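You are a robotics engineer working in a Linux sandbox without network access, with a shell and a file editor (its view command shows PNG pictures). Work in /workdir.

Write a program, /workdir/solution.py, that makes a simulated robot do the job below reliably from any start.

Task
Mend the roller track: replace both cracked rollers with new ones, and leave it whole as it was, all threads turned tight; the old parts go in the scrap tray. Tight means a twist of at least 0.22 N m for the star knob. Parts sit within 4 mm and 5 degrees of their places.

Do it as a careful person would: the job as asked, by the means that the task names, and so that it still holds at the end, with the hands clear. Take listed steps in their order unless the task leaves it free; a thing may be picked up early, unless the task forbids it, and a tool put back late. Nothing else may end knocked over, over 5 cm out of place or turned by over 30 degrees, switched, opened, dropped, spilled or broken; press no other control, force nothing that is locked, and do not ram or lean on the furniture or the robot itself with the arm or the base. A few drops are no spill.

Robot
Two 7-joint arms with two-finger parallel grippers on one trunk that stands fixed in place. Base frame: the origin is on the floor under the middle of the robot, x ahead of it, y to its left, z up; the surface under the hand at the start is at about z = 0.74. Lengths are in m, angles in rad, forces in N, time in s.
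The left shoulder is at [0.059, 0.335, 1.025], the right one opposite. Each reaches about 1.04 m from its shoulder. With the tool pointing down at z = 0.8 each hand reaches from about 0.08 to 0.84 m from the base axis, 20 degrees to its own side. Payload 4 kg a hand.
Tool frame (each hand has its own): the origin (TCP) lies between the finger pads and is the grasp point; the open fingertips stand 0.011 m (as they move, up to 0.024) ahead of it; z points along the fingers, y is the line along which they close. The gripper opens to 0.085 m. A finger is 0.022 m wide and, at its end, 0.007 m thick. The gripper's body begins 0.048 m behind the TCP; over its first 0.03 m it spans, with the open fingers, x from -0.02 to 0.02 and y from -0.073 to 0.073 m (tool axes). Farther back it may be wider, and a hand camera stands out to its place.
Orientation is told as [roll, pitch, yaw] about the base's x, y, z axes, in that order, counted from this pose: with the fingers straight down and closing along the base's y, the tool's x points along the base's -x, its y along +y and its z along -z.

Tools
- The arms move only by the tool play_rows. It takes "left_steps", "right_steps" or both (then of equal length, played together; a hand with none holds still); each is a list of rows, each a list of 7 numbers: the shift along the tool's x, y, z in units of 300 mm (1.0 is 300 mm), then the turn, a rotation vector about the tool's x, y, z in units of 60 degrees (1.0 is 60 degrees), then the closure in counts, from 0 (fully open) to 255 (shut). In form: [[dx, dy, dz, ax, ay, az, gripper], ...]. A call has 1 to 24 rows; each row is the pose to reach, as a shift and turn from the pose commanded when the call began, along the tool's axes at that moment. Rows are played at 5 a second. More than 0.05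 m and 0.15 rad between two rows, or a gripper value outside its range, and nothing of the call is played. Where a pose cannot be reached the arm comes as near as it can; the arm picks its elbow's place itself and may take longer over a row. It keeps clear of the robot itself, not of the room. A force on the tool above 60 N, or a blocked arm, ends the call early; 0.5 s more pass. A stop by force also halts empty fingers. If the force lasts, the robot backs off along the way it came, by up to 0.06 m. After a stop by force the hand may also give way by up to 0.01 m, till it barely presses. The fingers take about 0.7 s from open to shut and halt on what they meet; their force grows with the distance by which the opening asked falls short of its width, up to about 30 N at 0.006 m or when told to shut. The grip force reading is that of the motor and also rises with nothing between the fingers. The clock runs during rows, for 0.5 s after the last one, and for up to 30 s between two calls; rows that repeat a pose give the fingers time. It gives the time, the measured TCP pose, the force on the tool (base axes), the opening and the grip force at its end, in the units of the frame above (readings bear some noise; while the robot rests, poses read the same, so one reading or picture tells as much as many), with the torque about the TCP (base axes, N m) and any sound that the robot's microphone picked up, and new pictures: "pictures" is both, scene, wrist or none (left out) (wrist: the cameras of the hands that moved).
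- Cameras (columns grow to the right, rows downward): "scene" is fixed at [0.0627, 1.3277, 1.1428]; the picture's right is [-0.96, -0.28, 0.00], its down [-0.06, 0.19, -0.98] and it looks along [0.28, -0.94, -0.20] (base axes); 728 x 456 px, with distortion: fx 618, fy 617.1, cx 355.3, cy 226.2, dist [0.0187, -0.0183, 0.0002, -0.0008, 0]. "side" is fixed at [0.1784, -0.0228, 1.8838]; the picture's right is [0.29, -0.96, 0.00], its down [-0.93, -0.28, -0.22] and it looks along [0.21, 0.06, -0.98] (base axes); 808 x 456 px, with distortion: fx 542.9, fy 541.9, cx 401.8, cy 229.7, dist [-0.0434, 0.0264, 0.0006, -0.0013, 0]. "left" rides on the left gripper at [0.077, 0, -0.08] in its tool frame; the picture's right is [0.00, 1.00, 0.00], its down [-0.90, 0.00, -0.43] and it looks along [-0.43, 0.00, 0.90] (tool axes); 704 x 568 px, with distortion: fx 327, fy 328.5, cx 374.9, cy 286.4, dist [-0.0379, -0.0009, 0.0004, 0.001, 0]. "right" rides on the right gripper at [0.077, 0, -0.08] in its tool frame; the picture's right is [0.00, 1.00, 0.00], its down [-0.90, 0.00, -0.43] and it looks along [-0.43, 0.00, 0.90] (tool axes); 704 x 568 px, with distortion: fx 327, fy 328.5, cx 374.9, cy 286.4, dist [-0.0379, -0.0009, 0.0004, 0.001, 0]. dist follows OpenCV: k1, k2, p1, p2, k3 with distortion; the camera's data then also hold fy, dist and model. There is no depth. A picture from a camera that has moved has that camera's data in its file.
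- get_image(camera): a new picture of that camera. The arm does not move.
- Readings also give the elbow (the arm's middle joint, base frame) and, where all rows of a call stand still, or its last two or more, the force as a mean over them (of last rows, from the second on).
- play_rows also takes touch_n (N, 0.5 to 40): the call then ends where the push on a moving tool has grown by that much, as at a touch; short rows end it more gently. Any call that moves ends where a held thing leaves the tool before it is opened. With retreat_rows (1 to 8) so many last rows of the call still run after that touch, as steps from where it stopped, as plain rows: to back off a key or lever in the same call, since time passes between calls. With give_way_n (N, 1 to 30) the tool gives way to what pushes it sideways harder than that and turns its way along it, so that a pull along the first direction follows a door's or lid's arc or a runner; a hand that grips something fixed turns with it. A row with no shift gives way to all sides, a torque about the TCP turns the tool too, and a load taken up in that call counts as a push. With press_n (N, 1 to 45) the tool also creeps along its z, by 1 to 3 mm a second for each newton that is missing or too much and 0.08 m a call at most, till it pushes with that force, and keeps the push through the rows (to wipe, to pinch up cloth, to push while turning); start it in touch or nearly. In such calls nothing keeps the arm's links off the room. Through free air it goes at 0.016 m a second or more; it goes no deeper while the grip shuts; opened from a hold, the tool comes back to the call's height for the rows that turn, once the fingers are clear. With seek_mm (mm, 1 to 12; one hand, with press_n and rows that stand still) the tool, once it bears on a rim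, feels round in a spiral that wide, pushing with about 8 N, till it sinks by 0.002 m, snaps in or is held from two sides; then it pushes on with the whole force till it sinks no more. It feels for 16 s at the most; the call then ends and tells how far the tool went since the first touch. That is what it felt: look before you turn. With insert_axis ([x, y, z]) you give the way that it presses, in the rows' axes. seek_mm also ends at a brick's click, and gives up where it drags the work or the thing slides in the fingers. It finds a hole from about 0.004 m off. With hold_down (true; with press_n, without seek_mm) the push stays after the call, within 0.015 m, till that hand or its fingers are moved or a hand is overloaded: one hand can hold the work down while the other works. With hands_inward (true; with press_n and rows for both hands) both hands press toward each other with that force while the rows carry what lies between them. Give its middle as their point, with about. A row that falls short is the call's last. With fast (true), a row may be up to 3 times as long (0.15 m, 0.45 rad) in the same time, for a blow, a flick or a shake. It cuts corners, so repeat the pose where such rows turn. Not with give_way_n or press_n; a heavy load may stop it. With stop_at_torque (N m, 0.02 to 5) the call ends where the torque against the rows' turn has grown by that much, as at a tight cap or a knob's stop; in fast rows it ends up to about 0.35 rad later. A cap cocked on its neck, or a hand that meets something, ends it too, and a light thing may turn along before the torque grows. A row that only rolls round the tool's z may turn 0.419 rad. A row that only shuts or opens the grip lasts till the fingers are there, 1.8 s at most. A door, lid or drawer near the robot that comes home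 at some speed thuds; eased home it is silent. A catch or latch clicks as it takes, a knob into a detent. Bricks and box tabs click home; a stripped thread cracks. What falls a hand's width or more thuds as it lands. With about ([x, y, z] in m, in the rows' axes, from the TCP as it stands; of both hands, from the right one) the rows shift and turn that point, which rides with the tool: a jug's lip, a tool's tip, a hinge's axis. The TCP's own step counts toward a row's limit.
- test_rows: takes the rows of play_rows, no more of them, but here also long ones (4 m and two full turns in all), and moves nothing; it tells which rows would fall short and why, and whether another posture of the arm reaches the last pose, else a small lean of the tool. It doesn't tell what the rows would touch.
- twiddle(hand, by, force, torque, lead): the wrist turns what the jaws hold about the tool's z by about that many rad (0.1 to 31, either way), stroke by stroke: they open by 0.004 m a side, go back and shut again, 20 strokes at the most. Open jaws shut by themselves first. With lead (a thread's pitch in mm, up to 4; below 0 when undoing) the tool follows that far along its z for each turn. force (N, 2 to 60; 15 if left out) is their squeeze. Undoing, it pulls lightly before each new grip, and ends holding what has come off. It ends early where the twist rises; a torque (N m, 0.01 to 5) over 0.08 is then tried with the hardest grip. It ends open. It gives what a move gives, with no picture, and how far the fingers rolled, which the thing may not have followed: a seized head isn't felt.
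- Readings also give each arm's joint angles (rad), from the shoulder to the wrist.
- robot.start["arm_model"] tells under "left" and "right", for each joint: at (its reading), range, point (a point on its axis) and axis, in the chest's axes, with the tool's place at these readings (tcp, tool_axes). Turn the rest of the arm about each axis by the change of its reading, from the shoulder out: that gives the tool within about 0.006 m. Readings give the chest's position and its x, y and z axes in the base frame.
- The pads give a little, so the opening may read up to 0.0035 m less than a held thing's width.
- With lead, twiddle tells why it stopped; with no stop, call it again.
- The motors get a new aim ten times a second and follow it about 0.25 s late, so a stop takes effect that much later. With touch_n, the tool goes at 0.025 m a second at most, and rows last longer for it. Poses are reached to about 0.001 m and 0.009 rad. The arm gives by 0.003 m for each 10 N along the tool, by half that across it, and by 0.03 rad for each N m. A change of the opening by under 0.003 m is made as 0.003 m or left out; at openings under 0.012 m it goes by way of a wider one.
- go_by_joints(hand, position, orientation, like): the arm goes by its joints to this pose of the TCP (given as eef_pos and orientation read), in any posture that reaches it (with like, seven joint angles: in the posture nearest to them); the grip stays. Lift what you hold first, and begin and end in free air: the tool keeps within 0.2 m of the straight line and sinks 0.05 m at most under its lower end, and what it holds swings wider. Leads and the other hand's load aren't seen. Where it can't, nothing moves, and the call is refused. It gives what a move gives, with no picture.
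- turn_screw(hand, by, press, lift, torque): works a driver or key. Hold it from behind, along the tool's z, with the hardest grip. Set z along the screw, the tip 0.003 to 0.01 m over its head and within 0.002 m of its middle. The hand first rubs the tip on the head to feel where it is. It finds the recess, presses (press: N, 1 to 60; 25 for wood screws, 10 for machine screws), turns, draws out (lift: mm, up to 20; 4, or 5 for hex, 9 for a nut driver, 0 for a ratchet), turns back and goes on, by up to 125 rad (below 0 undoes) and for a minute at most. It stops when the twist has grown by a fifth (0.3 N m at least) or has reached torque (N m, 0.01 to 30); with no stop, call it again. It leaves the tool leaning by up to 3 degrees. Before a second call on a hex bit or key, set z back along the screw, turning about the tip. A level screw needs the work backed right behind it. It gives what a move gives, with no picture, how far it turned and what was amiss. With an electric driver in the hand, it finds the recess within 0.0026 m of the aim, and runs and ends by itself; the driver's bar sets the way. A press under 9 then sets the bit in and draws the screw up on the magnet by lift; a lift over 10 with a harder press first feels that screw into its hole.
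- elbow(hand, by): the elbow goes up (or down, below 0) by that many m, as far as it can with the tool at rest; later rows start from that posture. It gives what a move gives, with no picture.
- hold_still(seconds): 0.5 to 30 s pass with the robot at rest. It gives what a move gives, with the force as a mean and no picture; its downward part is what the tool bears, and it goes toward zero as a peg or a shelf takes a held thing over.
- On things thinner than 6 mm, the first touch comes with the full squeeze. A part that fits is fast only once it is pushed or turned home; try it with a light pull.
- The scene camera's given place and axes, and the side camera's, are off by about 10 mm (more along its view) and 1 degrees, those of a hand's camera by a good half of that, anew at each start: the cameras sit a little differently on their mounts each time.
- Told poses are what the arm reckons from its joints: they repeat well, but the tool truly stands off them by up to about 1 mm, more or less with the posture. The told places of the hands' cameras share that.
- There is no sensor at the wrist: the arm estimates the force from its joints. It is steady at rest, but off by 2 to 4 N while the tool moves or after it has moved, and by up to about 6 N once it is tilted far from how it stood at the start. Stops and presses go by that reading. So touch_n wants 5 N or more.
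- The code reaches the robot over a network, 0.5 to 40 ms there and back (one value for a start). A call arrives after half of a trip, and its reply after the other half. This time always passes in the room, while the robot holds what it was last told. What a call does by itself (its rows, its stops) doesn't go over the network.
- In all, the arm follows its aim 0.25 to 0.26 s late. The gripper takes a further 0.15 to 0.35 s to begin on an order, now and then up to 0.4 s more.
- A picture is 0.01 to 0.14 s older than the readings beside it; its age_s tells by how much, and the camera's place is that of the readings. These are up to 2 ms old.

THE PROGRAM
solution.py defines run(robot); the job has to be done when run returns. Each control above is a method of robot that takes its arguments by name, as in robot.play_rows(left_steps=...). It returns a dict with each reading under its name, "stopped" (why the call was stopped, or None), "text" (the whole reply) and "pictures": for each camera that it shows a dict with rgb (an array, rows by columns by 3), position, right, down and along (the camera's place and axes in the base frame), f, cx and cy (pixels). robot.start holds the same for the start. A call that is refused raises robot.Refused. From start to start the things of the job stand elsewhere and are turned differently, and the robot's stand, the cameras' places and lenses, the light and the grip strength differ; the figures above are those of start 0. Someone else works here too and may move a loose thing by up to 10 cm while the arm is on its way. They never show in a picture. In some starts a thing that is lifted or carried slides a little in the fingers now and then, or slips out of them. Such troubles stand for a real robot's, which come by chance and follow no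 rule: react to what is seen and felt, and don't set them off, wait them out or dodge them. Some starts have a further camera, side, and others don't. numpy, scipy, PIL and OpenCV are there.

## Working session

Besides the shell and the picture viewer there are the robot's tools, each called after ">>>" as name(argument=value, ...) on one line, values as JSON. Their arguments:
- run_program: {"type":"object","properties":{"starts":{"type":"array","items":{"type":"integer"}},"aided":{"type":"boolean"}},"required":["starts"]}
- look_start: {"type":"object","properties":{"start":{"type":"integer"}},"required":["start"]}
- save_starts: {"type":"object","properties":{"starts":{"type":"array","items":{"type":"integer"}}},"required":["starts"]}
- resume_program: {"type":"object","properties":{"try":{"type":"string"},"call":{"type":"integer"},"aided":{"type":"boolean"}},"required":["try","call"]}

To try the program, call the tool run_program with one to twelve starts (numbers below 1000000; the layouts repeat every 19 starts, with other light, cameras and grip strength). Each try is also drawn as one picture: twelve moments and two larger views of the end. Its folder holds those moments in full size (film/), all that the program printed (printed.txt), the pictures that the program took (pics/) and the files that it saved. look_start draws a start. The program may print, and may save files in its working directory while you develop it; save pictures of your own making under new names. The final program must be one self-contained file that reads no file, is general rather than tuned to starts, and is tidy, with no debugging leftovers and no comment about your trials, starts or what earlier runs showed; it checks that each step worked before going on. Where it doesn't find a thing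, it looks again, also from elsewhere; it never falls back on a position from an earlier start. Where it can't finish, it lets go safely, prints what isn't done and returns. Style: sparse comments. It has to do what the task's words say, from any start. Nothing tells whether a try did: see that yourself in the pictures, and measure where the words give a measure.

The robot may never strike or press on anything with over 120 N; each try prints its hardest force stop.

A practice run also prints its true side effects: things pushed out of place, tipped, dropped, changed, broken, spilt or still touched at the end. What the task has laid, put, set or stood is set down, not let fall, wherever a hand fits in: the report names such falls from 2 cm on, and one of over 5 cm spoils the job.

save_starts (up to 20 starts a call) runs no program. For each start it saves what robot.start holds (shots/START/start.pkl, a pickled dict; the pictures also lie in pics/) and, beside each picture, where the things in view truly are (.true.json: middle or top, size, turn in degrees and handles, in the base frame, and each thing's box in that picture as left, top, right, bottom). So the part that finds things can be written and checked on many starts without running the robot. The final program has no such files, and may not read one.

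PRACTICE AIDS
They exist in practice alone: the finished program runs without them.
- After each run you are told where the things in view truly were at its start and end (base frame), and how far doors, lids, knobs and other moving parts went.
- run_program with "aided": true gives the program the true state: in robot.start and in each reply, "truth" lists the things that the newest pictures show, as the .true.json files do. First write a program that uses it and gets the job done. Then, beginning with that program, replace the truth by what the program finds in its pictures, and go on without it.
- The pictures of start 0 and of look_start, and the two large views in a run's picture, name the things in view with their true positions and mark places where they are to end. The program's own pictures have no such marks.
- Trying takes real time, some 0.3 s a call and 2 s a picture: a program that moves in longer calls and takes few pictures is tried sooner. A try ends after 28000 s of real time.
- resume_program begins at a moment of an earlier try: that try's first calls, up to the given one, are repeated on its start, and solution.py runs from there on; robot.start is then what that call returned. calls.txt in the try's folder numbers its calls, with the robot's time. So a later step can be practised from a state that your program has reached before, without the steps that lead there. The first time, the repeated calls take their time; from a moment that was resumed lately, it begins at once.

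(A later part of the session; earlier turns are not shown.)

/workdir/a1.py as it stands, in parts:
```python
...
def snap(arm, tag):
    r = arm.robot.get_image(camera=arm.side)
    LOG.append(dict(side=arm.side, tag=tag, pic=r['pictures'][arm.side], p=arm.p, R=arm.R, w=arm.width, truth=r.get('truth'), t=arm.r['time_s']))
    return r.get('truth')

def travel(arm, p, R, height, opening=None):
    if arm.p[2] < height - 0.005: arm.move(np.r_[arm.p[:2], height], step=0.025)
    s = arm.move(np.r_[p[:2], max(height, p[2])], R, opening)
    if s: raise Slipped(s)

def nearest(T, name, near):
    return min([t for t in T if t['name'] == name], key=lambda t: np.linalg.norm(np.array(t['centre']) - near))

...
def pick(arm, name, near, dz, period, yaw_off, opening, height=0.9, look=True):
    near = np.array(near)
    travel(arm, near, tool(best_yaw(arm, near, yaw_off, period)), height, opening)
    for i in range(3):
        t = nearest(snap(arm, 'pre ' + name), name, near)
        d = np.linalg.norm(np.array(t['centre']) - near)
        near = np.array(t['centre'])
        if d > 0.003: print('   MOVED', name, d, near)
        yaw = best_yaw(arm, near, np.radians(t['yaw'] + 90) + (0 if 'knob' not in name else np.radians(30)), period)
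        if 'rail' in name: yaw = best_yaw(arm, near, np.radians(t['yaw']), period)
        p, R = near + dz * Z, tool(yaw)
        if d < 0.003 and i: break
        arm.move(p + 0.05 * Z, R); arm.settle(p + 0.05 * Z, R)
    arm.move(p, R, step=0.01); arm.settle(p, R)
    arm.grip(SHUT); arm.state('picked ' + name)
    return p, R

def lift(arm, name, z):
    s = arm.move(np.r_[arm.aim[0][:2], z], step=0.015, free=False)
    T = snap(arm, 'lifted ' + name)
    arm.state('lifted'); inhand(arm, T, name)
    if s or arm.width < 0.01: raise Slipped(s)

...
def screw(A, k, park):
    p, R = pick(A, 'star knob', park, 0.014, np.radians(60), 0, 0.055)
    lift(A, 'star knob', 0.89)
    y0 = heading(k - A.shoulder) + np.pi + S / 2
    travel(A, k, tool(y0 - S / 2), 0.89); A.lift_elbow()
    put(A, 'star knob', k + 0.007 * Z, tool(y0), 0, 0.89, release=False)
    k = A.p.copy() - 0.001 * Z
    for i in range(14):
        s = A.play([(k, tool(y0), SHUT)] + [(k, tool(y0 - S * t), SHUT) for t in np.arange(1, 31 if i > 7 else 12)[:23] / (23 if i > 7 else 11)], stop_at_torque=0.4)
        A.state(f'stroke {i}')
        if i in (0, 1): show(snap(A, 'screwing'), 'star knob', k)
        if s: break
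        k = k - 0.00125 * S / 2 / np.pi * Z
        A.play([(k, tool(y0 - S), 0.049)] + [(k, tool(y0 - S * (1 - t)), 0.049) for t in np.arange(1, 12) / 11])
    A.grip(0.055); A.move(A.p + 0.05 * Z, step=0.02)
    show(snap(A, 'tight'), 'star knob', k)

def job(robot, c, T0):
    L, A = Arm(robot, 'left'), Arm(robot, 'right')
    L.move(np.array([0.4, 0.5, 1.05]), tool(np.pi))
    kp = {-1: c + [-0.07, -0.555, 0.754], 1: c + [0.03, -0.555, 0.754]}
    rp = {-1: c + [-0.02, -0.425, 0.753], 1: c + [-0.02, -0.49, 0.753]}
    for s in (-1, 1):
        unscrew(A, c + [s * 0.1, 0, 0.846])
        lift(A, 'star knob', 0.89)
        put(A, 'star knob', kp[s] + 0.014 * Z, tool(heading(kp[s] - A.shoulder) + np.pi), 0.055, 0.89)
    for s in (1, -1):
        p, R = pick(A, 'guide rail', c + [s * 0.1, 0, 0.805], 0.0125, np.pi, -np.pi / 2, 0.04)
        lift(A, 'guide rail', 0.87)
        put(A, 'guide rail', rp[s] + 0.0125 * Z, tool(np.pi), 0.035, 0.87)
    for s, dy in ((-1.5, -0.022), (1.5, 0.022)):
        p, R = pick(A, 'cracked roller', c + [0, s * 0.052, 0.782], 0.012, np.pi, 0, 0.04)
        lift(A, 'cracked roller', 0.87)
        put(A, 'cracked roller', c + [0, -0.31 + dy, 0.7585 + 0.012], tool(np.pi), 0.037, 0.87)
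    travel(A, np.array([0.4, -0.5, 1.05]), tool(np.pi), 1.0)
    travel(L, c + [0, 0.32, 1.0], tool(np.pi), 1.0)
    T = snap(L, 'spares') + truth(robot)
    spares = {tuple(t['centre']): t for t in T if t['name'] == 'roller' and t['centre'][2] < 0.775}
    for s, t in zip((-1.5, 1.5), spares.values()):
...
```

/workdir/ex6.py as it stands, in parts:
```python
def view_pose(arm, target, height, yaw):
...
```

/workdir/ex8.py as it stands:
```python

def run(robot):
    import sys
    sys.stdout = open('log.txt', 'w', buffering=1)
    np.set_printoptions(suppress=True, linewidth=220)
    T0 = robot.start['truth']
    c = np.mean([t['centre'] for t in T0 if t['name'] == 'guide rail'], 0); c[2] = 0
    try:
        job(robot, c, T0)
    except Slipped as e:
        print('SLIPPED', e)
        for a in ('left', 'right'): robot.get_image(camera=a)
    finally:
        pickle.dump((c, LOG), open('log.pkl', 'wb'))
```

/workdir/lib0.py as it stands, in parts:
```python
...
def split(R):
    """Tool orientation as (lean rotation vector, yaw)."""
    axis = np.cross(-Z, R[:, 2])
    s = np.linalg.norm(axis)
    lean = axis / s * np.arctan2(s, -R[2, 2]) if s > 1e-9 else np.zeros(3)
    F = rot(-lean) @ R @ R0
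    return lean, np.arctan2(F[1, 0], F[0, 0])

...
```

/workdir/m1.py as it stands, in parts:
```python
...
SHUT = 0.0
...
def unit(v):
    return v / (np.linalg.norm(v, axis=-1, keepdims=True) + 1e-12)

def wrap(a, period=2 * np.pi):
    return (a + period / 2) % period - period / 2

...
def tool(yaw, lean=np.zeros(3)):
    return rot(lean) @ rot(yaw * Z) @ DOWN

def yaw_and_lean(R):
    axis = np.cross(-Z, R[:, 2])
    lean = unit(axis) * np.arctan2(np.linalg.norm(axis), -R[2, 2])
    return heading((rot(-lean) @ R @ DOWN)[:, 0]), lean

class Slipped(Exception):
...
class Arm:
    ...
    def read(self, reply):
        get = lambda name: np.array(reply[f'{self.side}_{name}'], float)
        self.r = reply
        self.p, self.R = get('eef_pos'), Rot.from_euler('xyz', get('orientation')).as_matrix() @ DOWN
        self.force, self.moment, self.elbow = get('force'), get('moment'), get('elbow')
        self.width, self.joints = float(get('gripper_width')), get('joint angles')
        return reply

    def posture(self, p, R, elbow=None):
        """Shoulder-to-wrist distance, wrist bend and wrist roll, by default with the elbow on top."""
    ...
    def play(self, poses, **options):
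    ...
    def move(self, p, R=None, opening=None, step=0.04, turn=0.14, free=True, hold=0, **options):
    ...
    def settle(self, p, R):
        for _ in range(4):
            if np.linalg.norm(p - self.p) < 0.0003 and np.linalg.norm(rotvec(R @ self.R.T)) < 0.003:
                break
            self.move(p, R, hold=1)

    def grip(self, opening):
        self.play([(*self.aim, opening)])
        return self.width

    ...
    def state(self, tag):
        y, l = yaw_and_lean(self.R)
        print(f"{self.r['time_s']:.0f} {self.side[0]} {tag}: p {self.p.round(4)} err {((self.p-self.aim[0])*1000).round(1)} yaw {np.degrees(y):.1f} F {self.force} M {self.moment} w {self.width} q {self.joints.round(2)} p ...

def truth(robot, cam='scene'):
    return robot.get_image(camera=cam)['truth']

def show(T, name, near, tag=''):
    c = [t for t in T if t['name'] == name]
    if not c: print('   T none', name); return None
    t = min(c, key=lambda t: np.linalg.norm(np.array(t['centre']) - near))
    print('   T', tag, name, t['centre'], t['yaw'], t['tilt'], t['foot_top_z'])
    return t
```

```bash
cd /workdir && python3 - <<'E'
s=open('a1.py').read()
s=s.replace('''def nearest(T''','''def view_pose(arm, target, height, yaw, lean=np.zeros(3)):
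    axis = unit(np.cross(Z, arm.shoulder - target))
    for extra in sorted(np.arange(-0.6, 0.71, 0.05), key=abs):
        R = tool(yaw, lean + axis * extra)
        p = target - R[:, 2] * height - R[:, 0] * 0.02
        if 0.3 < arm.posture(p, R)[0] < 0.69: break
    return p, R

def view(arm, target, height, yaw, tag, lean=np.zeros(3)):
    arm.move(*view_pose(arm, target, height, yaw, lean), opening=0.085, hold=1)
    return snap(arm, tag)

def calib(arm, c):
    c = c + 0.805 * Z
    s = 1 if arm.side == 'left' else -1
    for dx, dy, h, yaw, lean in ((0, 0, 0.19, 0, 0), (-0.1, 0.05, 0.11, s * np.pi / 2, 0), (0, -0.05, 0.14, s * np.pi / 2, 0.3), (0, 0, 0.19, np.pi, 0), (0.1, 0, 0.11, -s * np.pi / 2, 0), (-0.05, 0, 0.12, -s * np.pi / 2, 0.3)):
        view(arm, c + [dx, dy, 0], h, yaw, 'cal', lean * unit(np.cross(Z, arm.shoulder - c)))

def tighten(A, k, yaw):
    base = []
    A.play([(k, tool(yaw), 0.044)])
    for d in (0.03, 0):
        A.play([(k, tool(yaw + d), 0.044)] * 3); base.append(A.moment[2])
    A.grip(SHUT); w0 = A.width; m = []
    for i in range(1, 13):
        A.play([(k, tool(yaw - np.radians(3 * i)), SHUT)] * 3); m.append(A.moment[2] - np.mean(base))
        t = nearest(truth(A.robot, A.side), 'star knob', k)
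        print('   tighten', i, round(m[-1], 2), round((A.width - w0) * 1000, 1), round(np.degrees(wrap(yaw_and_lean(A.R)[0] - yaw + np.radians(3 * i))), 1), t['yaw'], t['foot_top_z'], base)
        if len(m) > 2 and np.mean(m[-3:]) > 0.55 or A.width - w0 > 0.0008: return True

def nearest(T''')
s=s.replace('''        if s: break
        k = k -''','''        if s:
            y = yaw_and_lean(A.R)[0]; k = A.p
            if tighten(A, k, y): break
            A.play([(k, tool(y - np.radians(36)), 0.049)])
            y -= np.radians(36); y0 = y0 - wrap(y0 - y, np.radians(60)); A.move(k, tool(y0), free=False)
            continue
        k = k -''')
s=s.replace("stop_at_torque=0.4","stop_at_torque=0.35")
s=s.replace('''    L.move(np.array([0.4, 0.5, 1.05]), tool(np.pi))
''','''    A.move(np.array([0.4, -0.5, 1.05]), tool(np.pi))
    calib(L, c)
    view(L, c + [0.03, 0.33, 0.755], 0.28, np.pi, 'spares')
    view(L, c + [0.03, 0.33, 0.755], 0.28, np.pi / 2, 'spares')
    L.move(np.array([0.4, 0.5, 1.05]), tool(np.pi))
    calib(A, c)
    view(A, c + [0, -0.4, 0.755], 0.28, np.pi, 'tray')
''')
s=s.replace("    for s, dy in ((-1.5","    view(A, c + [0, -0.4, 0.755], 0.28, np.pi, 'parked')\n    for s, dy in ((-1.5")
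s=s.replace('''    for s in (-1, 1):
        p, R = pick(A, 'guide rail', rp[s]''','''    view(A, c + [0, -0.4, 0.755], 0.28, np.pi, 'parked')
    for s in (-1, 1):
        p, R = pick(A, 'guide rail', rp[s]''')
s=s.replace("    arm.move(p, R, step=0.01); arm.settle(p, R)\n","    arm.move(p, R, step=0.01); arm.settle(p, R)\n")
s=s.replace('''def lift(arm, name, z):''','''def lost(arm, name, s):
    print('LOST', name, s, arm.r['text'])
    arm.state('lost')
    arm.move(arm.p + 0.08 * Z, opening=0.085)
    show(snap(arm, 'lost') + truth(arm.robot), name, arm.p, 'lost')
    raise Slipped(s)

def lift(arm, name, z):''')
s=s.replace("if s or arm.width < 0.01: raise Slipped(s)","if s or arm.width < 0.01: lost(arm, name, s)")
s=s.replace("    if s: raise Slipped(s)","    if s: lost(arm, getattr(arm, 'held', 'roller'), s)")
s=s.replace("def lift(arm, name, z):\n","def lift(arm, name, z):\n    arm.held = name\n")
open('a1.py','w').write(s)
E
sed -i 's/reply\[.stopped.\], self.short)/(reply["stopped"] or "")[:110], self.short)/' m1.py; cat m1.py a1.py ex8.py > solution.py; python3 -m pyflakes solution.py
```

```text
python3.13: No module named pyflakes
```

>>> run_program(starts=[20,21,22,23,24,25,26,29,31,32], aided=true)

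```text
start 20: the program ran to its end; ended at 871 s after 524 calls; force stops 0; side effects: none; picture: runs/013_start20/film.png
truly, at the start (base frame, m): roller middle [0.395, 0.11, 0.782], turned -90.0 degrees; roller middle [0.39, 0.407, 0.755], turned 56.0 degrees; roller middle [0.395, 0.006, 0.782], turned -90.0 degrees; roller middle [0.395, -0.046, 0.782], turned -90.0 degrees; roller middle [0.376, 0.246, 0.766], turned -91.0 degrees; roller middle [0.395, -0.15, 0.782], turned -90.0 degrees; guide rail middle [0.295, -0.02, 0.805], turned -90.0 degrees; guide rail middle [0.495, -0.02, 0.805], turned -90.0 degrees; star knob middle [0.295, -0.02, 0.832], turned -90.0 degrees; star knob middle [0.495, -0.02, 0.832], turned -90.0 degrees; cracked roller middle [0.395, 0.058, 0.782], turned -90.0 degrees; cracked roller middle [0.395, -0.098, 0.782], turned -90.0 degrees; track scrap top [0.395, -0.33, 0.744], turned -90.0 degrees; roller cradle middle [0.377, 0.278, 0.756], turned -91.0 degrees; scrap tray middle [0.395, -0.33, 0.757], turned -90.0 degrees; leaflet middle [0.721, -0.104, 0.873], turned -80.0 degrees
truly, at the end (base frame, m): roller middle [0.395, 0.11, 0.782], turned -90.0 degrees; roller middle [0.396, -0.097, 0.782], turned 90.0 degrees; roller middle [0.395, 0.006, 0.782], turned -90.0 degrees; roller middle [0.395, -0.046, 0.782], turned -90.0 degrees; roller middle [0.395, 0.058, 0.782], turned -90.0 degrees; roller middle [0.395, -0.15, 0.782], turned -90.0 degrees; guide rail middle [0.296, -0.02, 0.805], turned -90.0 degrees; guide rail middle [0.495, -0.02, 0.805], turned -90.0 degrees; star knob middle [0.295, -0.02, 0.832], turned 24.0 degrees; star knob middle [0.495, -0.02, 0.832], turned 17.0 degrees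; cracked roller middle [0.395, -0.309, 0.759], turned -90.0 degrees; cracked roller middle [0.396, -0.355, 0.759], turned -89.0 degrees; track scrap top [0.395, -0.33, 0.744], turned -90.0 degrees; scrap tray middle [0.395, -0.33, 0.757], turned -90.0 degrees; roller cradle middle [0.377, 0.278, 0.756], turned -91.0 degrees

start 21: the program ran to its end; ended at 728 s after 558 calls; force stops 1, the hardest at 70 N; side effects: none; picture: runs/013_start21/film.png
truly, at the start (base frame, m): roller middle [0.395, 0.16, 0.782], turned -90.0 degrees; roller middle [0.438, 0.429, 0.758], turned -40.0 degrees; roller middle [0.395, 0.056, 0.782], turned -90.0 degrees; roller middle [0.395, 0.004, 0.782], turned -90.0 degrees; roller middle [0.436, 0.237, 0.755], turned 83.0 degrees; roller middle [0.395, -0.1, 0.782], turned -90.0 degrees; guide rail middle [0.295, 0.03, 0.805], turned -90.0 degrees; guide rail middle [0.495, 0.03, 0.805], turned -90.0 degrees; star knob middle [0.295, 0.03, 0.832], turned -90.0 degrees; star knob middle [0.495, 0.03, 0.832], turned -90.0 degrees; cracked roller middle [0.395, 0.108, 0.782], turned -90.0 degrees; cracked roller middle [0.395, -0.048, 0.782], turned -90.0 degrees; track scrap top [0.395, -0.28, 0.744], turned -90.0 degrees; roller cradle middle [0.456, 0.318, 0.756], turned -93.0 degrees; leaflet middle [0.679, -0.032, 0.873], turned -99.0 degrees; scrap tray middle [0.395, -0.28, 0.757], turned -90.0 degrees
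truly, at the end (base frame, m): roller middle [0.395, 0.16, 0.782], turned -90.0 degrees; roller middle [0.393, 0.116, 0.789], turned 104.0 degrees; roller middle [0.395, 0.056, 0.782], turned -90.0 degrees; roller middle [0.395, 0.004, 0.782], turned -90.0 degrees; roller middle [0.395, 0.086, 0.796], turned 92.0 degrees; roller middle [0.395, -0.1, 0.782], turned -90.0 degrees; guide rail middle [0.296, 0.03, 0.811], turned -90.0 degrees; guide rail middle [0.496, 0.03, 0.81], turned -90.0 degrees; star knob middle [0.287, -0.562, 0.754], turned -168.0 degrees; star knob middle [0.495, 0.03, 0.838], turned -20.0 degrees; cracked roller middle [0.394, -0.258, 0.759], turned -90.0 degrees; cracked roller middle [0.394, -0.305, 0.759], turned -90.0 degrees; track scrap top [0.395, -0.28, 0.744], turned -90.0 degrees; scrap tray middle [0.395, -0.28, 0.757], turned -90.0 degrees; roller cradle middle [0.461, 0.313, 0.756], turned -96.0 degrees

start 22: the program ran to its end; ended at 432 s after 264 calls; force stops 0; side effects: none; picture: runs/013_start22/film.png
truly, at the start (base frame, m): roller middle [0.545, 0.16, 0.782], turned -90.0 degrees; roller middle [0.613, 0.415, 0.755], turned 90.0 degrees; roller middle [0.545, 0.056, 0.782], turned -90.0 degrees; roller middle [0.545, 0.004, 0.782], turned -90.0 degrees; roller middle [0.691, 0.176, 0.755], turned -177.0 degrees; roller middle [0.545, -0.1, 0.782], turned -90.0 degrees; guide rail middle [0.445, 0.03, 0.805], turned -90.0 degrees; guide rail middle [0.645, 0.03, 0.805], turned -90.0 degrees; star knob middle [0.445, 0.03, 0.832], turned -90.0 degrees; star knob middle [0.645, 0.03, 0.832], turned -90.0 degrees; cracked roller middle [0.545, 0.108, 0.782], turned -90.0 degrees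; cracked roller middle [0.545, -0.048, 0.782], turned -90.0 degrees; track scrap top [0.545, -0.28, 0.744], turned -90.0 degrees; scrap tray middle [0.545, -0.28, 0.757], turned -90.0 degrees; roller cradle middle [0.545, 0.33, 0.756], turned -90.0 degrees
truly, at the end (base frame, m): roller middle [0.545, 0.16, 0.782], turned -90.0 degrees; roller middle [0.612, 0.461, 0.755], turned -89.0 degrees; roller middle [0.545, 0.056, 0.782], turned -90.0 degrees; roller middle [0.545, 0.004, 0.782], turned -90.0 degrees; roller middle [0.691, 0.176, 0.755], turned -177.0 degrees; roller middle [0.545, -0.1, 0.782], turned -90.0 degrees; guide rail middle [0.525, -0.394, 0.753], turned 180.0 degrees; guide rail middle [0.526, -0.46, 0.753], turned 180.0 degrees; star knob middle [0.476, -0.524, 0.754], turned 95.0 degrees; star knob middle [0.576, -0.525, 0.754], turned 100.0 degrees; cracked roller middle [0.545, -0.258, 0.759], turned -90.0 degrees; cracked roller middle [0.546, -0.303, 0.759], turned -89.0 degrees; track scrap top [0.545, -0.28, 0.744], turned -90.0 degrees; roller cradle middle [0.545, 0.33, 0.756], turned -90.0 degrees; scrap tray middle [0.545, -0.28, 0.757], turned -90.0 degrees

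start 23: the program ran to its end; ended at 283 s after 120 calls; force stops 0; side effects: none; picture: runs/013_start23/film.png
truly, at the start (base frame, m): roller middle [0.545, 0.16, 0.782], turned -90.0 degrees; roller middle [0.58, 0.264, 0.755], turned -86.0 degrees; roller middle [0.545, 0.056, 0.782], turned -90.0 degrees; roller middle [0.545, 0.004, 0.782], turned -90.0 degrees; roller middle [0.651, 0.49, 0.757], turned -67.0 degrees; roller middle [0.545, -0.1, 0.782], turned -90.0 degrees; guide rail middle [0.445, 0.03, 0.805], turned -90.0 degrees; guide rail middle [0.645, 0.03, 0.805], turned -90.0 degrees; star knob middle [0.445, 0.03, 0.832], turned -90.0 degrees; star knob middle [0.645, 0.03, 0.832], turned -90.0 degrees; cracked roller middle [0.545, 0.108, 0.782], turned -90.0 degrees; cracked roller middle [0.545, -0.048, 0.782], turned -90.0 degrees; track scrap top [0.545, -0.28, 0.744], turned -90.0 degrees; scrap tray middle [0.545, -0.28, 0.757], turned -90.0 degrees; roller cradle middle [0.619, 0.371, 0.756], turned -112.0 degrees; leaflet middle [0.872, -0.019, 0.873], turned -87.0 degrees
truly, at the end (base frame, m): roller middle [0.545, 0.16, 0.782], turned -90.0 degrees; roller middle [0.58, 0.264, 0.755], turned -86.0 degrees; roller middle [0.545, 0.056, 0.782], turned -90.0 degrees; roller middle [0.545, 0.004, 0.782], turned -90.0 degrees; roller middle [0.651, 0.49, 0.757], turned -67.0 degrees; roller middle [0.545, -0.1, 0.782], turned -90.0 degrees; guide rail middle [0.445, 0.03, 0.805], turned -90.0 degrees; guide rail middle [0.645, 0.03, 0.805], turned -90.0 degrees; star knob middle [0.475, -0.525, 0.754], turned 96.0 degrees; star knob middle [0.572, -0.453, 0.756], turned 134.0 degrees; cracked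 roller middle [0.545, 0.108, 0.782], turned -90.0 degrees; cracked roller middle [0.545, -0.048, 0.782], turned -90.0 degrees; track scrap top [0.545, -0.28, 0.744], turned -90.0 degrees; scrap tray middle [0.545, -0.28, 0.757], turned -90.0 degrees; roller cradle middle [0.619, 0.371, 0.756], turned -112.0 degrees

start 24: the program ran to its end; ended at 500 s after 317 calls; force stops 0; side effects: none; picture: runs/013_start24/film.png
truly, at the start (base frame, m): roller middle [0.545, 0.06, 0.782], turned -90.0 degrees; roller middle [0.536, 0.351, 0.758], turned -114.0 degrees; roller middle [0.545, -0.044, 0.782], turned -90.0 degrees; roller middle [0.545, -0.096, 0.782], turned -90.0 degrees; roller middle [0.575, 0.214, 0.766], turned -66.0 degrees; roller middle [0.545, -0.2, 0.782], turned -90.0 degrees; guide rail middle [0.445, -0.07, 0.805], turned -90.0 degrees; guide rail middle [0.645, -0.07, 0.805], turned -90.0 degrees; star knob middle [0.445, -0.07, 0.832], turned -90.0 degrees; star knob middle [0.645, -0.07, 0.832], turned -90.0 degrees; cracked roller middle [0.545, 0.008, 0.782], turned -90.0 degrees; cracked roller middle [0.545, -0.148, 0.782], turned -90.0 degrees; track scrap top [0.545, -0.38, 0.744], turned -90.0 degrees; scrap tray middle [0.545, -0.38, 0.757], turned -90.0 degrees; roller cradle middle [0.562, 0.243, 0.756], turned -66.0 degrees
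truly, at the end (base frame, m): roller middle [0.545, 0.06, 0.782], turned -90.0 degrees; roller middle [0.543, -0.148, 0.782], turned -90.0 degrees; roller middle [0.545, -0.044, 0.782], turned -90.0 degrees; roller middle [0.545, -0.096, 0.782], turned -90.0 degrees; roller middle [0.545, 0.008, 0.782], turned -90.0 degrees; roller middle [0.545, -0.2, 0.782], turned -90.0 degrees; guide rail middle [0.523, -0.533, 0.75], turned -180.0 degrees; guide rail middle [0.525, -0.563, 0.753], turned 180.0 degrees; star knob middle [0.473, -0.624, 0.754], turned 85.0 degrees; star knob middle [0.574, -0.625, 0.754], turned 91.0 degrees; cracked roller middle [0.545, -0.359, 0.759], turned -90.0 degrees; cracked roller middle [0.545, -0.405, 0.759], turned -90.0 degrees; track scrap top [0.545, -0.38, 0.744], turned -90.0 degrees; scrap tray middle [0.545, -0.38, 0.757], turned -90.0 degrees; end guide middle [0.48, 0.81, 0.795], turned -90.0 degrees; roller cradle middle [0.562, 0.243, 0.756], turned -66.0 degrees

start 25: the program ran to its end; ended at 826 s after 485 calls; force stops 0; side effects: none; picture: runs/013_start25/film.png
truly, at the start (base frame, m): roller middle [0.495, 0.11, 0.782], turned -90.0 degrees; roller middle [0.565, 0.404, 0.758], turned -33.0 degrees; roller middle [0.495, 0.006, 0.782], turned -90.0 degrees; roller middle [0.495, -0.046, 0.782], turned -90.0 degrees; roller middle [0.477, 0.179, 0.755], turned -86.0 degrees; roller middle [0.495, -0.15, 0.782], turned -90.0 degrees; guide rail middle [0.395, -0.02, 0.805], turned -90.0 degrees; guide rail middle [0.595, -0.02, 0.805], turned -90.0 degrees; star knob middle [0.395, -0.02, 0.832], turned -90.0 degrees; star knob middle [0.595, -0.02, 0.832], turned -90.0 degrees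; cracked roller middle [0.495, 0.058, 0.782], turned -90.0 degrees; cracked roller middle [0.495, -0.098, 0.782], turned -90.0 degrees; track scrap top [0.495, -0.33, 0.744], turned -90.0 degrees; roller cradle middle [0.526, 0.302, 0.756], turned -92.0 degrees; scrap tray middle [0.495, -0.33, 0.757], turned -90.0 degrees; leaflet middle [0.815, 0.053, 0.873], turned -79.0 degrees
truly, at the end (base frame, m): roller middle [0.495, 0.11, 0.782], turned -90.0 degrees; roller middle [0.495, -0.099, 0.782], turned -90.0 degrees; roller middle [0.495, 0.006, 0.782], turned -90.0 degrees; roller middle [0.495, -0.046, 0.782], turned -90.0 degrees; roller middle [0.494, 0.058, 0.782], turned -90.0 degrees; roller middle [0.495, -0.15, 0.782], turned -90.0 degrees; guide rail middle [0.395, -0.02, 0.805], turned -90.0 degrees; guide rail middle [0.595, -0.021, 0.805], turned -90.0 degrees; star knob middle [0.395, -0.02, 0.832], turned -104.0 degrees; star knob middle [0.595, -0.02, 0.832], turned -112.0 degrees; cracked roller middle [0.495, -0.308, 0.759], turned -90.0 degrees; cracked roller middle [0.495, -0.354, 0.759], turned -89.0 degrees; track scrap top [0.495, -0.33, 0.744], turned -90.0 degrees; scrap tray middle [0.495, -0.33, 0.757], turned -90.0 degrees; roller cradle middle [0.526, 0.302, 0.756], turned -92.0 degrees

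start 26: the program ran to its end; ended at 831 s after 491 calls; force stops 0; side effects: none; picture: runs/013_start26/film.png
truly, at the start (base frame, m): roller middle [0.395, 0.11, 0.782], turned -90.0 degrees; roller middle [0.437, 0.385, 0.758], turned 173.0 degrees; roller middle [0.395, 0.006, 0.782], turned -90.0 degrees; roller middle [0.395, -0.046, 0.782], turned -90.0 degrees; roller middle [0.388, 0.243, 0.766], turned -108.0 degrees; roller middle [0.395, -0.15, 0.782], turned -90.0 degrees; guide rail middle [0.295, -0.02, 0.805], turned -90.0 degrees; guide rail middle [0.495, -0.02, 0.805], turned -90.0 degrees; star knob middle [0.295, -0.02, 0.832], turned -90.0 degrees; star knob middle [0.495, -0.02, 0.832], turned -90.0 degrees; cracked roller middle [0.395, 0.058, 0.782], turned -90.0 degrees; cracked roller middle [0.395, -0.098, 0.782], turned -90.0 degrees; track scrap top [0.395, -0.33, 0.744], turned -90.0 degrees; leaflet middle [0.678, -0.114, 0.873], turned -82.0 degrees; roller cradle middle [0.398, 0.273, 0.756], turned -108.0 degrees; scrap tray middle [0.395, -0.33, 0.757], turned -90.0 degrees
truly, at the end (base frame, m): roller middle [0.395, 0.11, 0.782], turned -90.0 degrees; roller middle [0.396, -0.098, 0.782], turned 90.0 degrees; roller middle [0.395, 0.006, 0.782], turned -90.0 degrees; roller middle [0.395, -0.046, 0.782], turned -90.0 degrees; roller middle [0.395, 0.058, 0.782], turned -90.0 degrees; roller middle [0.395, -0.15, 0.782], turned -90.0 degrees; guide rail middle [0.295, -0.02, 0.805], turned -90.0 degrees; guide rail middle [0.495, -0.02, 0.805], turned -90.0 degrees; star knob middle [0.295, -0.02, 0.832], turned -95.0 degrees; star knob middle [0.495, -0.02, 0.832], turned -110.0 degrees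; cracked roller middle [0.395, -0.308, 0.759], turned -90.0 degrees; cracked roller middle [0.395, -0.355, 0.759], turned -89.0 degrees; track scrap top [0.395, -0.33, 0.744], turned -90.0 degrees; scrap tray middle [0.395, -0.33, 0.757], turned -90.0 degrees; roller cradle middle [0.398, 0.273, 0.756], turned -108.0 degrees; end guide middle [0.33, 0.86, 0.795], turned -90.0 degrees

start 29: the program ran to its end; ended at 844 s after 481 calls; force stops 0; side effects: none; picture: runs/013_start29/film.png
truly, at the start (base frame, m): roller middle [0.495, 0.21, 0.782], turned -90.0 degrees; roller middle [0.441, 0.477, 0.758], turned 145.0 degrees; roller middle [0.495, 0.106, 0.782], turned -90.0 degrees; roller middle [0.495, 0.054, 0.782], turned -90.0 degrees; roller middle [0.457, 0.349, 0.766], turned -92.0 degrees; roller middle [0.495, -0.05, 0.782], turned -90.0 degrees; guide rail middle [0.395, 0.08, 0.805], turned -90.0 degrees; guide rail middle [0.595, 0.08, 0.805], turned -90.0 degrees; star knob middle [0.395, 0.08, 0.832], turned -90.0 degrees; star knob middle [0.595, 0.08, 0.832], turned -90.0 degrees; cracked roller middle [0.495, 0.158, 0.782], turned -90.0 degrees; cracked roller middle [0.495, 0.002, 0.782], turned -90.0 degrees; track scrap top [0.495, -0.23, 0.744], turned -90.0 degrees; roller cradle middle [0.458, 0.381, 0.756], turned -92.0 degrees; scrap tray middle [0.495, -0.23, 0.757], turned -90.0 degrees; leaflet middle [0.796, -0.018, 0.873], turned -82.0 degrees
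truly, at the end (base frame, m): roller middle [0.495, 0.21, 0.782], turned -90.0 degrees; roller middle [0.494, 0.002, 0.782], turned 90.0 degrees; roller middle [0.495, 0.106, 0.782], turned -90.0 degrees; roller middle [0.495, 0.054, 0.782], turned -90.0 degrees; roller middle [0.496, 0.158, 0.782], turned -90.0 degrees; roller middle [0.495, -0.05, 0.782], turned -90.0 degrees; guide rail middle [0.395, 0.08, 0.805], turned -90.0 degrees; guide rail middle [0.595, 0.08, 0.805], turned -90.0 degrees; star knob middle [0.395, 0.08, 0.832], turned -95.0 degrees; star knob middle [0.595, 0.08, 0.832], turned -110.0 degrees; cracked roller middle [0.495, -0.208, 0.759], turned -90.0 degrees; cracked roller middle [0.495, -0.254, 0.759], turned -90.0 degrees; track scrap top [0.495, -0.23, 0.744], turned -90.0 degrees; roller cradle middle [0.458, 0.381, 0.756], turned -92.0 degrees; scrap tray middle [0.495, -0.23, 0.757], turned -90.0 degrees

start 31: the program ran to its end; ended at 943 s after 603 calls; force stops 0; side effects: none; picture: runs/013_start31/film.png
truly, at the start (base frame, m): roller middle [0.495, 0.21, 0.782], turned -90.0 degrees; roller middle [0.477, 0.503, 0.755], turned -81.0 degrees; roller middle [0.495, 0.106, 0.782], turned -90.0 degrees; roller middle [0.495, 0.054, 0.782], turned -90.0 degrees; roller middle [0.544, 0.3, 0.766], turned -78.0 degrees; roller middle [0.495, -0.05, 0.782], turned -90.0 degrees; guide rail middle [0.395, 0.08, 0.805], turned -90.0 degrees; guide rail middle [0.595, 0.08, 0.805], turned -90.0 degrees; star knob middle [0.395, 0.08, 0.832], turned -90.0 degrees; star knob middle [0.595, 0.08, 0.832], turned -90.0 degrees; cracked roller middle [0.495, 0.158, 0.782], turned -90.0 degrees;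 cracked roller middle [0.495, 0.002, 0.782], turned -90.0 degrees; track scrap top [0.495, -0.23, 0.744], turned -90.0 degrees; roller cradle middle [0.537, 0.332, 0.756], turned -78.0 degrees; scrap tray middle [0.495, -0.23, 0.757], turned -90.0 degrees; leaflet middle [0.826, 0.165, 0.873], turned -90.0 degrees
truly, at the end (base frame, m): roller middle [0.495, 0.21, 0.782], turned -90.0 degrees; roller middle [0.494, 0.002, 0.782], turned -90.0 degrees; roller middle [0.495, 0.106, 0.782], turned -90.0 degrees; roller middle [0.495, 0.054, 0.782], turned -90.0 degrees; roller middle [0.494, 0.158, 0.782], turned -90.0 degrees; roller middle [0.495, -0.05, 0.782], turned -90.0 degrees; guide rail middle [0.394, 0.08, 0.805], turned -90.0 degrees; guide rail middle [0.595, 0.08, 0.805], turned -90.0 degrees; star knob middle [0.395, 0.08, 0.832], turned -92.0 degrees; star knob middle [0.658, -0.012, 0.756], turned 9.0 degrees; cracked roller middle [0.496, -0.208, 0.759], turned -90.0 degrees; cracked roller middle [0.495, -0.254, 0.759], turned -90.0 degrees; track scrap top [0.495, -0.23, 0.744], turned -90.0 degrees; roller cradle middle [0.537, 0.332, 0.756], turned -78.0 degrees; scrap tray middle [0.495, -0.23, 0.757], turned -90.0 degrees

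start 32: the program ran to its end; ended at 309 s after 144 calls; force stops 0; side effects: none; picture: runs/013_start32/film.png
truly, at the start (base frame, m): roller middle [0.495, 0.16, 0.782], turned -90.0 degrees; roller middle [0.389, 0.406, 0.755], turned 58.0 degrees; roller middle [0.495, 0.056, 0.782], turned -90.0 degrees; roller middle [0.495, 0.004, 0.782], turned -90.0 degrees; roller middle [0.422, 0.257, 0.766], turned -93.0 degrees; roller middle [0.495, -0.1, 0.782], turned -90.0 degrees; guide rail middle [0.395, 0.03, 0.805], turned -90.0 degrees; guide rail middle [0.595, 0.03, 0.805], turned -90.0 degrees; star knob middle [0.395, 0.03, 0.832], turned -90.0 degrees; star knob middle [0.595, 0.03, 0.832], turned -90.0 degrees; cracked roller middle [0.495, 0.108, 0.782], turned -90.0 degrees; cracked roller middle [0.495, -0.048, 0.782], turned -90.0 degrees; track scrap top [0.495, -0.28, 0.744], turned -90.0 degrees; roller cradle middle [0.424, 0.289, 0.756], turned -93.0 degrees; scrap tray middle [0.495, -0.28, 0.757], turned -90.0 degrees
truly, at the end (base frame, m): roller middle [0.495, 0.16, 0.782], turned -90.0 degrees; roller middle [0.389, 0.406, 0.755], turned 58.0 degrees; roller middle [0.495, 0.056, 0.782], turned -90.0 degrees; roller middle [0.495, 0.004, 0.782], turned -90.0 degrees; roller middle [0.422, 0.257, 0.766], turned -93.0 degrees; roller middle [0.495, -0.1, 0.782], turned -90.0 degrees; guide rail middle [0.395, 0.03, 0.805], turned -90.0 degrees; guide rail middle [0.469, -0.466, 0.753], turned -173.0 degrees; star knob middle [0.426, -0.526, 0.754], turned 92.0 degrees; star knob middle [0.525, -0.525, 0.754], turned 97.0 degrees; cracked roller middle [0.495, 0.108, 0.782], turned -90.0 degrees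; cracked roller middle [0.495, -0.048, 0.782], turned -90.0 degrees; track scrap top [0.495, -0.28, 0.744], turned -90.0 degrees; scrap tray middle [0.495, -0.28, 0.757], turned -90.0 degrees; roller cradle middle [0.424, 0.289, 0.756], turned -93.0 degrees
```

```bash
cd /workdir; for d in runs/013_start*; do echo == $d; grep -E 'MOVED|LOST|SLIPPED|T lost|True$' $d/log.txt | cut -c1-220; done
```

```text
== runs/013_start20
== runs/013_start21
   ! 17.7  True
   ! 430.8  True
   ! 431.5  True
   ! 432.2  True
   ! 433.0  True
   ! 433.7  True
   ! 434.4  True
   ! 435.4  True
LOST star knob stopped in row 8 (right hand): the held thing left the tool; the commanded pose is now the measured one time_s: 726.8
   T lost star knob [0.287, -0.562, 0.754] -168.0 180 [0.74, 0.769]
SLIPPED stopped in row 8 (right hand): the held thing left the tool; the commanded pose is now the measured one
== runs/013_start22
LOST roller stopped in row 5 (left hand): the held thing left the tool; the commanded pose is now the measured one time_s: 430.2
   T lost roller [0.612, 0.461, 0.755] -89.0 170 [0.738, 0.772]
SLIPPED stopped in row 5 (left hand): the held thing left the tool; the commanded pose is now the measured one
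== runs/013_start23
LOST star knob stopped in row 21 (right hand): the held thing left the tool; the commanded pose is now the measured one time_s: 281.7
   T lost star knob [0.572, -0.453, 0.756] 134.0 62 [0.733, 0.778]
SLIPPED stopped in row 21 (right hand): the held thing left the tool; the commanded pose is now the measured one
== runs/013_start24
LOST guide rail stopped in row 6 (right hand): the held thing left the tool; the commanded pose is now the measured one time_s: 498.1
   T lost guide rail [0.523, -0.533, 0.75] -180.0 90 [0.74, 0.761]
SLIPPED stopped in row 6 (right hand): the held thing left the tool; the commanded pose is now the measured one
== runs/013_start25
== runs/013_start26
== runs/013_start29
   ! 18.1  True
   ! 439.4  True
   ! 440.1  True
   ! 440.9  True
   ! 441.6  True
   ! 442.3  True
   ! 443.1  True
   ! 444.6  True
   ! 446.9  True
== runs/013_start31
   MOVED star knob 0.06306346010171027 [ 0.477 -0.432  0.756]
== runs/013_start32
LOST guide rail stopped in row 13 (right hand): the held thing left the tool; the commanded pose is now the measured one time_s: 307.0
   T lost guide rail [0.469, -0.466, 0.753] -173.0 0 [0.74, 0.766]
SLIPPED stopped in row 13 (right hand): the held thing left the tool; the commanded pose is now the measured one
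```

```bash
cd /workdir; for d in runs/013_start*; do echo == $d; python3 - $d <<'E'
import sys,re
L=open(sys.argv[1]+'/log.txt').read().split('\n')
t=''
for i,l in enumerate(L):
    m=re.match(r'(\d+) ([lr]) (.*?):',l)
    if m: t=m.group(0)
    m=re.match(r'   in hand (.*) \[(.*?)\] (\S+) (\S+) ',l)
    if m:
        v=[float(x) for x in m.group(2).split()]
        if abs(v[0])>2 or abs(v[2]-12.7)>2 or abs(float(m.group(3)))>1.5 or 3<float(m.group(4))<177: print('  ',t,l)
    if 'LOST' in l: print('  ',t,'LOST', [x for x in L[i:i+12] if 'eef_pos' in x])
E
done; grep -A16 -m1 'tighten 1 ' runs/013_start20/log.txt | cut -c1-110;  grep -h 'tighten' runs/013_start2[69]/log.txt | cut -c1-110
```

```text
== runs/013_start20
   558 r lifted:    in hand star knob [-2.9  0.1 13.2] -0.4 1 [0.837, 0.867]
   737 r lifted:    in hand star knob [-2.2 -0.1 12.7] -0.1 1 [0.838, 0.868]
== runs/013_start21
   428 l lifted:    in hand roller [ 0.2 -0.3 15. ] 0.1 2 [0.834, 0.87]
   454 l lifted:    in hand roller [-2.3 -0.4 14. ] -0.1 0 [0.84, 0.87]
   551 r lifted:    in hand star knob [-0.8  0.  20.1] 0.3 0 [0.831, 0.86]
   727 r lifted:    in hand star knob [ -5.8  49.3 111.4] -11.1 156 [0.736, 0.785]
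   727 r lifted: LOST ['left_eef_pos: [0.4006, 0.5007, 1.0492]', 'right_eef_pos: [0.3252, -0.525, 0.8714]']
== runs/013_start22
   430 l lifted:    in hand roller [ -0.7 -36.7  77.5] 1.2 134 [0.734, 0.776]
   430 l lifted: LOST ['left_eef_pos: [0.6125, 0.4151, 0.8324]', 'right_eef_pos: [0.3999, -0.5001, 1.0497]']
== runs/013_start23
   149 r lifted:    in hand star knob [-0.2 -0.  14.8] 0.3 0 [0.751, 0.78]
   277 r lifted: LOST ['left_eef_pos: [0.4, 0.5002, 1.0495]', 'right_eef_pos: [0.5815, -0.4891, 0.8901]']
== runs/013_start24
   150 r lifted:    in hand star knob [-1.7  0.1 16.2] 0.4 0 [0.749, 0.778]
   498 r lifted:    in hand guide rail [-2.9 38.6 94.4] 0.3 90 [0.74, 0.761]
   498 r lifted: LOST ['left_eef_pos: [0.402, 0.5002, 1.0507]', 'right_eef_pos: [0.5259, -0.4944, 0.8444]']
== runs/013_start25
   452 l lifted:    in hand roller [-0.7 -0.1 11.4] -0.3 171 [0.842, 0.876]
   452 l lifted:    in hand roller [-0.7  0.9 11.6] 0.2 171 [0.791, 0.825]
== runs/013_start26
== runs/013_start29
== runs/013_start31
   572 r lifted:    in hand star knob [ 0.4 -1.3 14.8] -0.3 61 [0.846, 0.906]
   572 r lifted:    in hand star knob [ 0.8 -1.2 14.6] -0.7 61 [0.82, 0.881]
   821 r lifted:    in hand star knob [ 2.1 -0.3 13.5] -0.8 0 [0.837, 0.866]
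== runs/013_start32
   269 r lifted:    in hand star knob [ 0.8  0.  16.2] -0.2 0 [0.751, 0.78]
   303 r lifted: LOST ['left_eef_pos: [0.3993, 0.4999, 1.0498]', 'right_eef_pos: [0.4745, -0.4597, 0.8675]']
   tighten 1 -0.09 0.0 0.0 23.0 [0.824, 0.853] [np.float64(0.17), np.float64(0.14)]
   tighten 2 -0.05 0.0 0.3 21.0 [0.824, 0.853] [np.float64(0.17), np.float64(0.14)]
   tighten 3 -0.17 0.0 0.1 17.0 [0.824, 0.853] [np.float64(0.17), np.float64(0.14)]
   tighten 4 -0.09 0.0 -0.0 14.0 [0.824, 0.853] [np.float64(0.17), np.float64(0.14)]
   tighten 5 -0.18 0.0 0.3 12.0 [0.824, 0.853] [np.float64(0.17), np.float64(0.14)]
   tighten 6 -0.14 0.0 0.2 9.0 [0.824, 0.853] [np.float64(0.17), np.float64(0.14)]
   tighten 7 -0.18 0.0 0.1 5.0 [0.824, 0.853] [np.float64(0.17), np.float64(0.14)]
   tighten 8 -0.12 0.0 0.2 3.0 [0.824, 0.853] [np.float64(0.17), np.float64(0.14)]
   tighten 9 -0.14 0.0 0.3 0.0 [0.824, 0.853] [np.float64(0.17), np.float64(0.14)]
   tighten 10 -0.15 0.0 0.2 -3.0 [0.824, 0.853] [np.float64(0.17), np.float64(0.14)]
   tighten 11 -0.17 0.0 0.2 -6.0 [0.824, 0.853] [np.float64(0.17), np.float64(0.14)]
   tighten 12 -0.09 0.0 0.3 -9.0 [0.824, 0.853] [np.float64(0.17), np.float64(0.14)]
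628 r stroke 3: p [ 0.4945 -0.0202  0.853 ] err [ 1.9 -0.3 -0.6] yaw 110.6 F [4.  0.3 1. ] M [ 0.25 -0.13  0. 
638 r stroke 4: p [ 0.4947 -0.0205  0.8516] err [ 2.1 -0.6 -1.2] yaw 110.5 F [7.8 2.1 0.6] M [-0.01  0.24 -0.1
649 r stroke 5: p [ 0.4945 -0.0207  0.8509] err [ 1.9 -0.8 -1. ] yaw 110.4 F [ 6.8  1.  -0.3] M [0.08 0.25 0.0
659 r stroke 6: p [ 0.4947 -0.0207  0.8493] err [ 2.1 -0.8 -1.8] yaw 110.6 F [ 6.3  1.4 -0.2] M [ 0.07  0.09 -
670 r stroke 7: p [ 0.4947 -0.0206  0.8486] err [ 2.1 -0.7 -1.7] yaw 110.5 F [ 5.9  1.4 -0.4] M [ 0.08 -0.06 -
   tighten 1 0.55 -0.5 1.6 -97.0 [0.818, 0.847] [np.float64(0.06), np.float64(0.03)]
   tighten 2 0.52 0.0 1.2 -100.0 [0.818, 0.847] [np.float64(0.06), np.float64(0.03)]
   tighten 3 0.34 0.0 1.5 -103.0 [0.818, 0.847] [np.float64(0.06), np.float64(0.03)]
   tighten 4 0.36 0.0 1.6 -105.0 [0.818, 0.847] [np.float64(0.06), np.float64(0.03)]
   tighten 5 0.46 0.0 1.8 -108.0 [0.818, 0.847] [np.float64(0.06), np.float64(0.03)]
   tighten 6 0.89 0.3 2.1 -110.0 [0.818, 0.847] [np.float64(0.06), np.float64(0.03)]
   tighten 1 0.34 0.0 1.0 -79.0 [0.818, 0.847] [np.float64(0.08), np.float64(0.03)]
   tighten 2 0.5 0.0 0.9 -82.0 [0.818, 0.847] [np.float64(0.08), np.float64(0.03)]
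   tighten 3 0.55 0.5 1.1 -84.0 [0.818, 0.847] [np.float64(0.08), np.float64(0.03)]
   tighten 4 0.58 0.5 1.4 -87.0 [0.818, 0.847] [np.float64(0.08), np.float64(0.03)]
   tighten 5 0.5 0.5 1.6 -89.0 [0.818, 0.847] [np.float64(0.08), np.float64(0.03)]
   tighten 6 0.18 0.5 1.6 -92.0 [0.818, 0.847] [np.float64(0.08), np.float64(0.03)]
   tighten 7 0.6 0.8 1.8 -94.0 [0.818, 0.847] [np.float64(0.08), np.float64(0.03)]
   tighten 1 0.55 -0.6 1.3 -97.0 [0.818, 0.847] [np.float64(0.04), np.float64(-0.02)]
   tighten 2 0.38 0.0 1.3 -100.0 [0.818, 0.847] [np.float64(0.04), np.float64(-0.02)]
   tighten 3 0.57 0.0 1.6 -102.0 [0.818, 0.847] [np.float64(0.04), np.float64(-0.02)]
   tighten 4 0.4 0.0 1.7 -105.0 [0.818, 0.847] [np.float64(0.04), np.float64(-0.02)]
   tighten 5 0.67 0.0 1.8 -107.0 [0.818, 0.847] [np.float64(0.04), np.float64(-0.02)]
   tighten 6 1.01 0.3 2.0 -110.0 [0.818, 0.847] [np.float64(0.04), np.float64(-0.02)]
   tighten 1 0.4 -0.6 2.3 -90.0 [0.818, 0.847] [np.float64(0.07), np.float64(-0.1)]
   tighten 2 0.88 0.0 2.1 -93.0 [0.818, 0.847] [np.float64(0.07), np.float64(-0.1)]
   tighten 3 0.7 0.0 2.2 -95.0 [0.818, 0.847] [np.float64(0.07), np.float64(-0.1)]
```

```bash
cd /workdir; grep -E 'star knob|contact' runs/013_start31/log.txt | cut -c1-130 | head -12; grep -B1 -A3 MOVED runs/013_start31/log.txt | cut -c1-150; python3 - <<'E'
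import pickle,numpy as np
from PIL import Image
for r,s in (('011',0),('013',31)):
    c,log=pickle.load(open(f'runs/{r}_start{s}/log.pkl','rb'))
    last=None
    for l in log:
        k=sorted((tuple(t['centre']),t['yaw'],t['tilt']) for t in l['truth'] if t['name']=='star knob' and t['centre'][2]<0.76)
        if k and k!=last: print(s,l['t'],l['tag'],l['p'].round(3),k); last=k
ims=[]
for s,tag in ((21,'lost'),(23,'lost'),(24,'lost'),(31,'pre star knob'),(32,'lost'),(22,'lost')):
    c,log=pickle.load(open(f'runs/013_start{s}/log.pkl','rb'))
    l=[l for l in log if l['tag']==tag][0]
    ims.append(l['pic']['rgb'][60:500])
Image.fromarray(np.vstack([np.hstack(ims[i:i+2]) for i in (0,2,4)])).save('pics/t.png')
E
```

```text
   in hand star knob [-0.9 -0.8 12.2] 1.0 0 [0.863, 0.892]
   in hand star knob [-2.  -0.2 12.9] 0.6 0 [0.753, 0.782]
   contact [-0.6 -0.7 -0.7] [-0.8  1.1  1.2]
   T put star knob [0.424, -0.474, 0.754] 98.0 0 [0.74, 0.769]
   in hand star knob [-0.7 -0.1 12.8] 0.1 1 [0.862, 0.892]
   in hand star knob [-1.3 -0.4 13. ] 0.1 0 [0.752, 0.782]
   contact [ 0.1  0.2 -0.7] [-0.5  1.4  1.7]
   T put star knob [0.524, -0.474, 0.754] 103.0 0 [0.74, 0.769]
   contact [0.1 0.  0.1] [-0.2  1.3  0.3]
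   contact [-0.4  0.4  0. ] [-1.   1.   5.2]
   contact [0.  0.2 0. ] [-1.2  1.1  2.9]
   contact [0.9 0.7 0.5] [-0.5  0.8  1.3]
   T put guide rail [0.595, 0.08, 0.805] -90.0 0 [0.792, 0.818]
   MOVED star knob 0.06306346010171027 [ 0.477 -0.432  0.756]
570 r picked star knob: p [ 0.477  -0.4328  0.7705] err [ 0.  -0.8  0.5] yaw 149.3 F [-0.7  1.7  0.1] M [-0.14 -0.02 -0.08] w 0.0425 q [-0.28  0.69 -0
572 r lifted: p [ 0.4759 -0.4329  0.8908] err [-1.1 -0.9  0.8] yaw 149.3 F [-0.5  0.6 -0.9] M [-0.06 -0.05 -0.07] w 0.0425 q [-0.3   0.46 -0.06  1.81 
   in hand star knob [ 0.4 -1.3 14.8] -0.3 61 [0.846, 0.906]
0 115.0 put star knob [ 0.375 -0.575  0.818] [((0.375, -0.574, 0.754), 82.0, 0)]
0 232.2 put star knob [ 0.474 -0.575  0.819] [((0.375, -0.574, 0.754), 82.0, 0), ((0.474, -0.574, 0.754), 90.0, 0)]
0 512.0 lifted star knob [ 0.473 -0.574  0.891] [((0.375, -0.574, 0.754), 82.0, 0)]
0 640.8 pre star knob [ 0.376 -0.574  0.818] [((0.289, -0.536, 0.754), 80.0, 0)]
31 173.9 put star knob [ 0.425 -0.475  0.817] [((0.424, -0.474, 0.754), 98.0, 0)]
31 298.6 put star knob [ 0.525 -0.475  0.818] [((0.424, -0.474, 0.754), 98.0, 0), ((0.524, -0.474, 0.754), 103.0, 0)]
31 558.4 pre star knob [ 0.524 -0.474  0.818] [((0.424, -0.474, 0.754), 98.0, 0), ((0.477, -0.432, 0.756), 89.0, 61)]
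31 572.0 lifted star knob [ 0.476 -0.433  0.891] [((0.424, -0.474, 0.754), 98.0, 0)]
31 603.7 screwing [0.595 0.08  0.854] [((0.424, -0.474, 0.754), 98.0, 0), ((0.658, -0.012, 0.756), 9.0, 61)]
31 820.9 lifted star knob [ 0.424 -0.474  0.891] [((0.658, -0.012, 0.756), 9.0, 61)]
```

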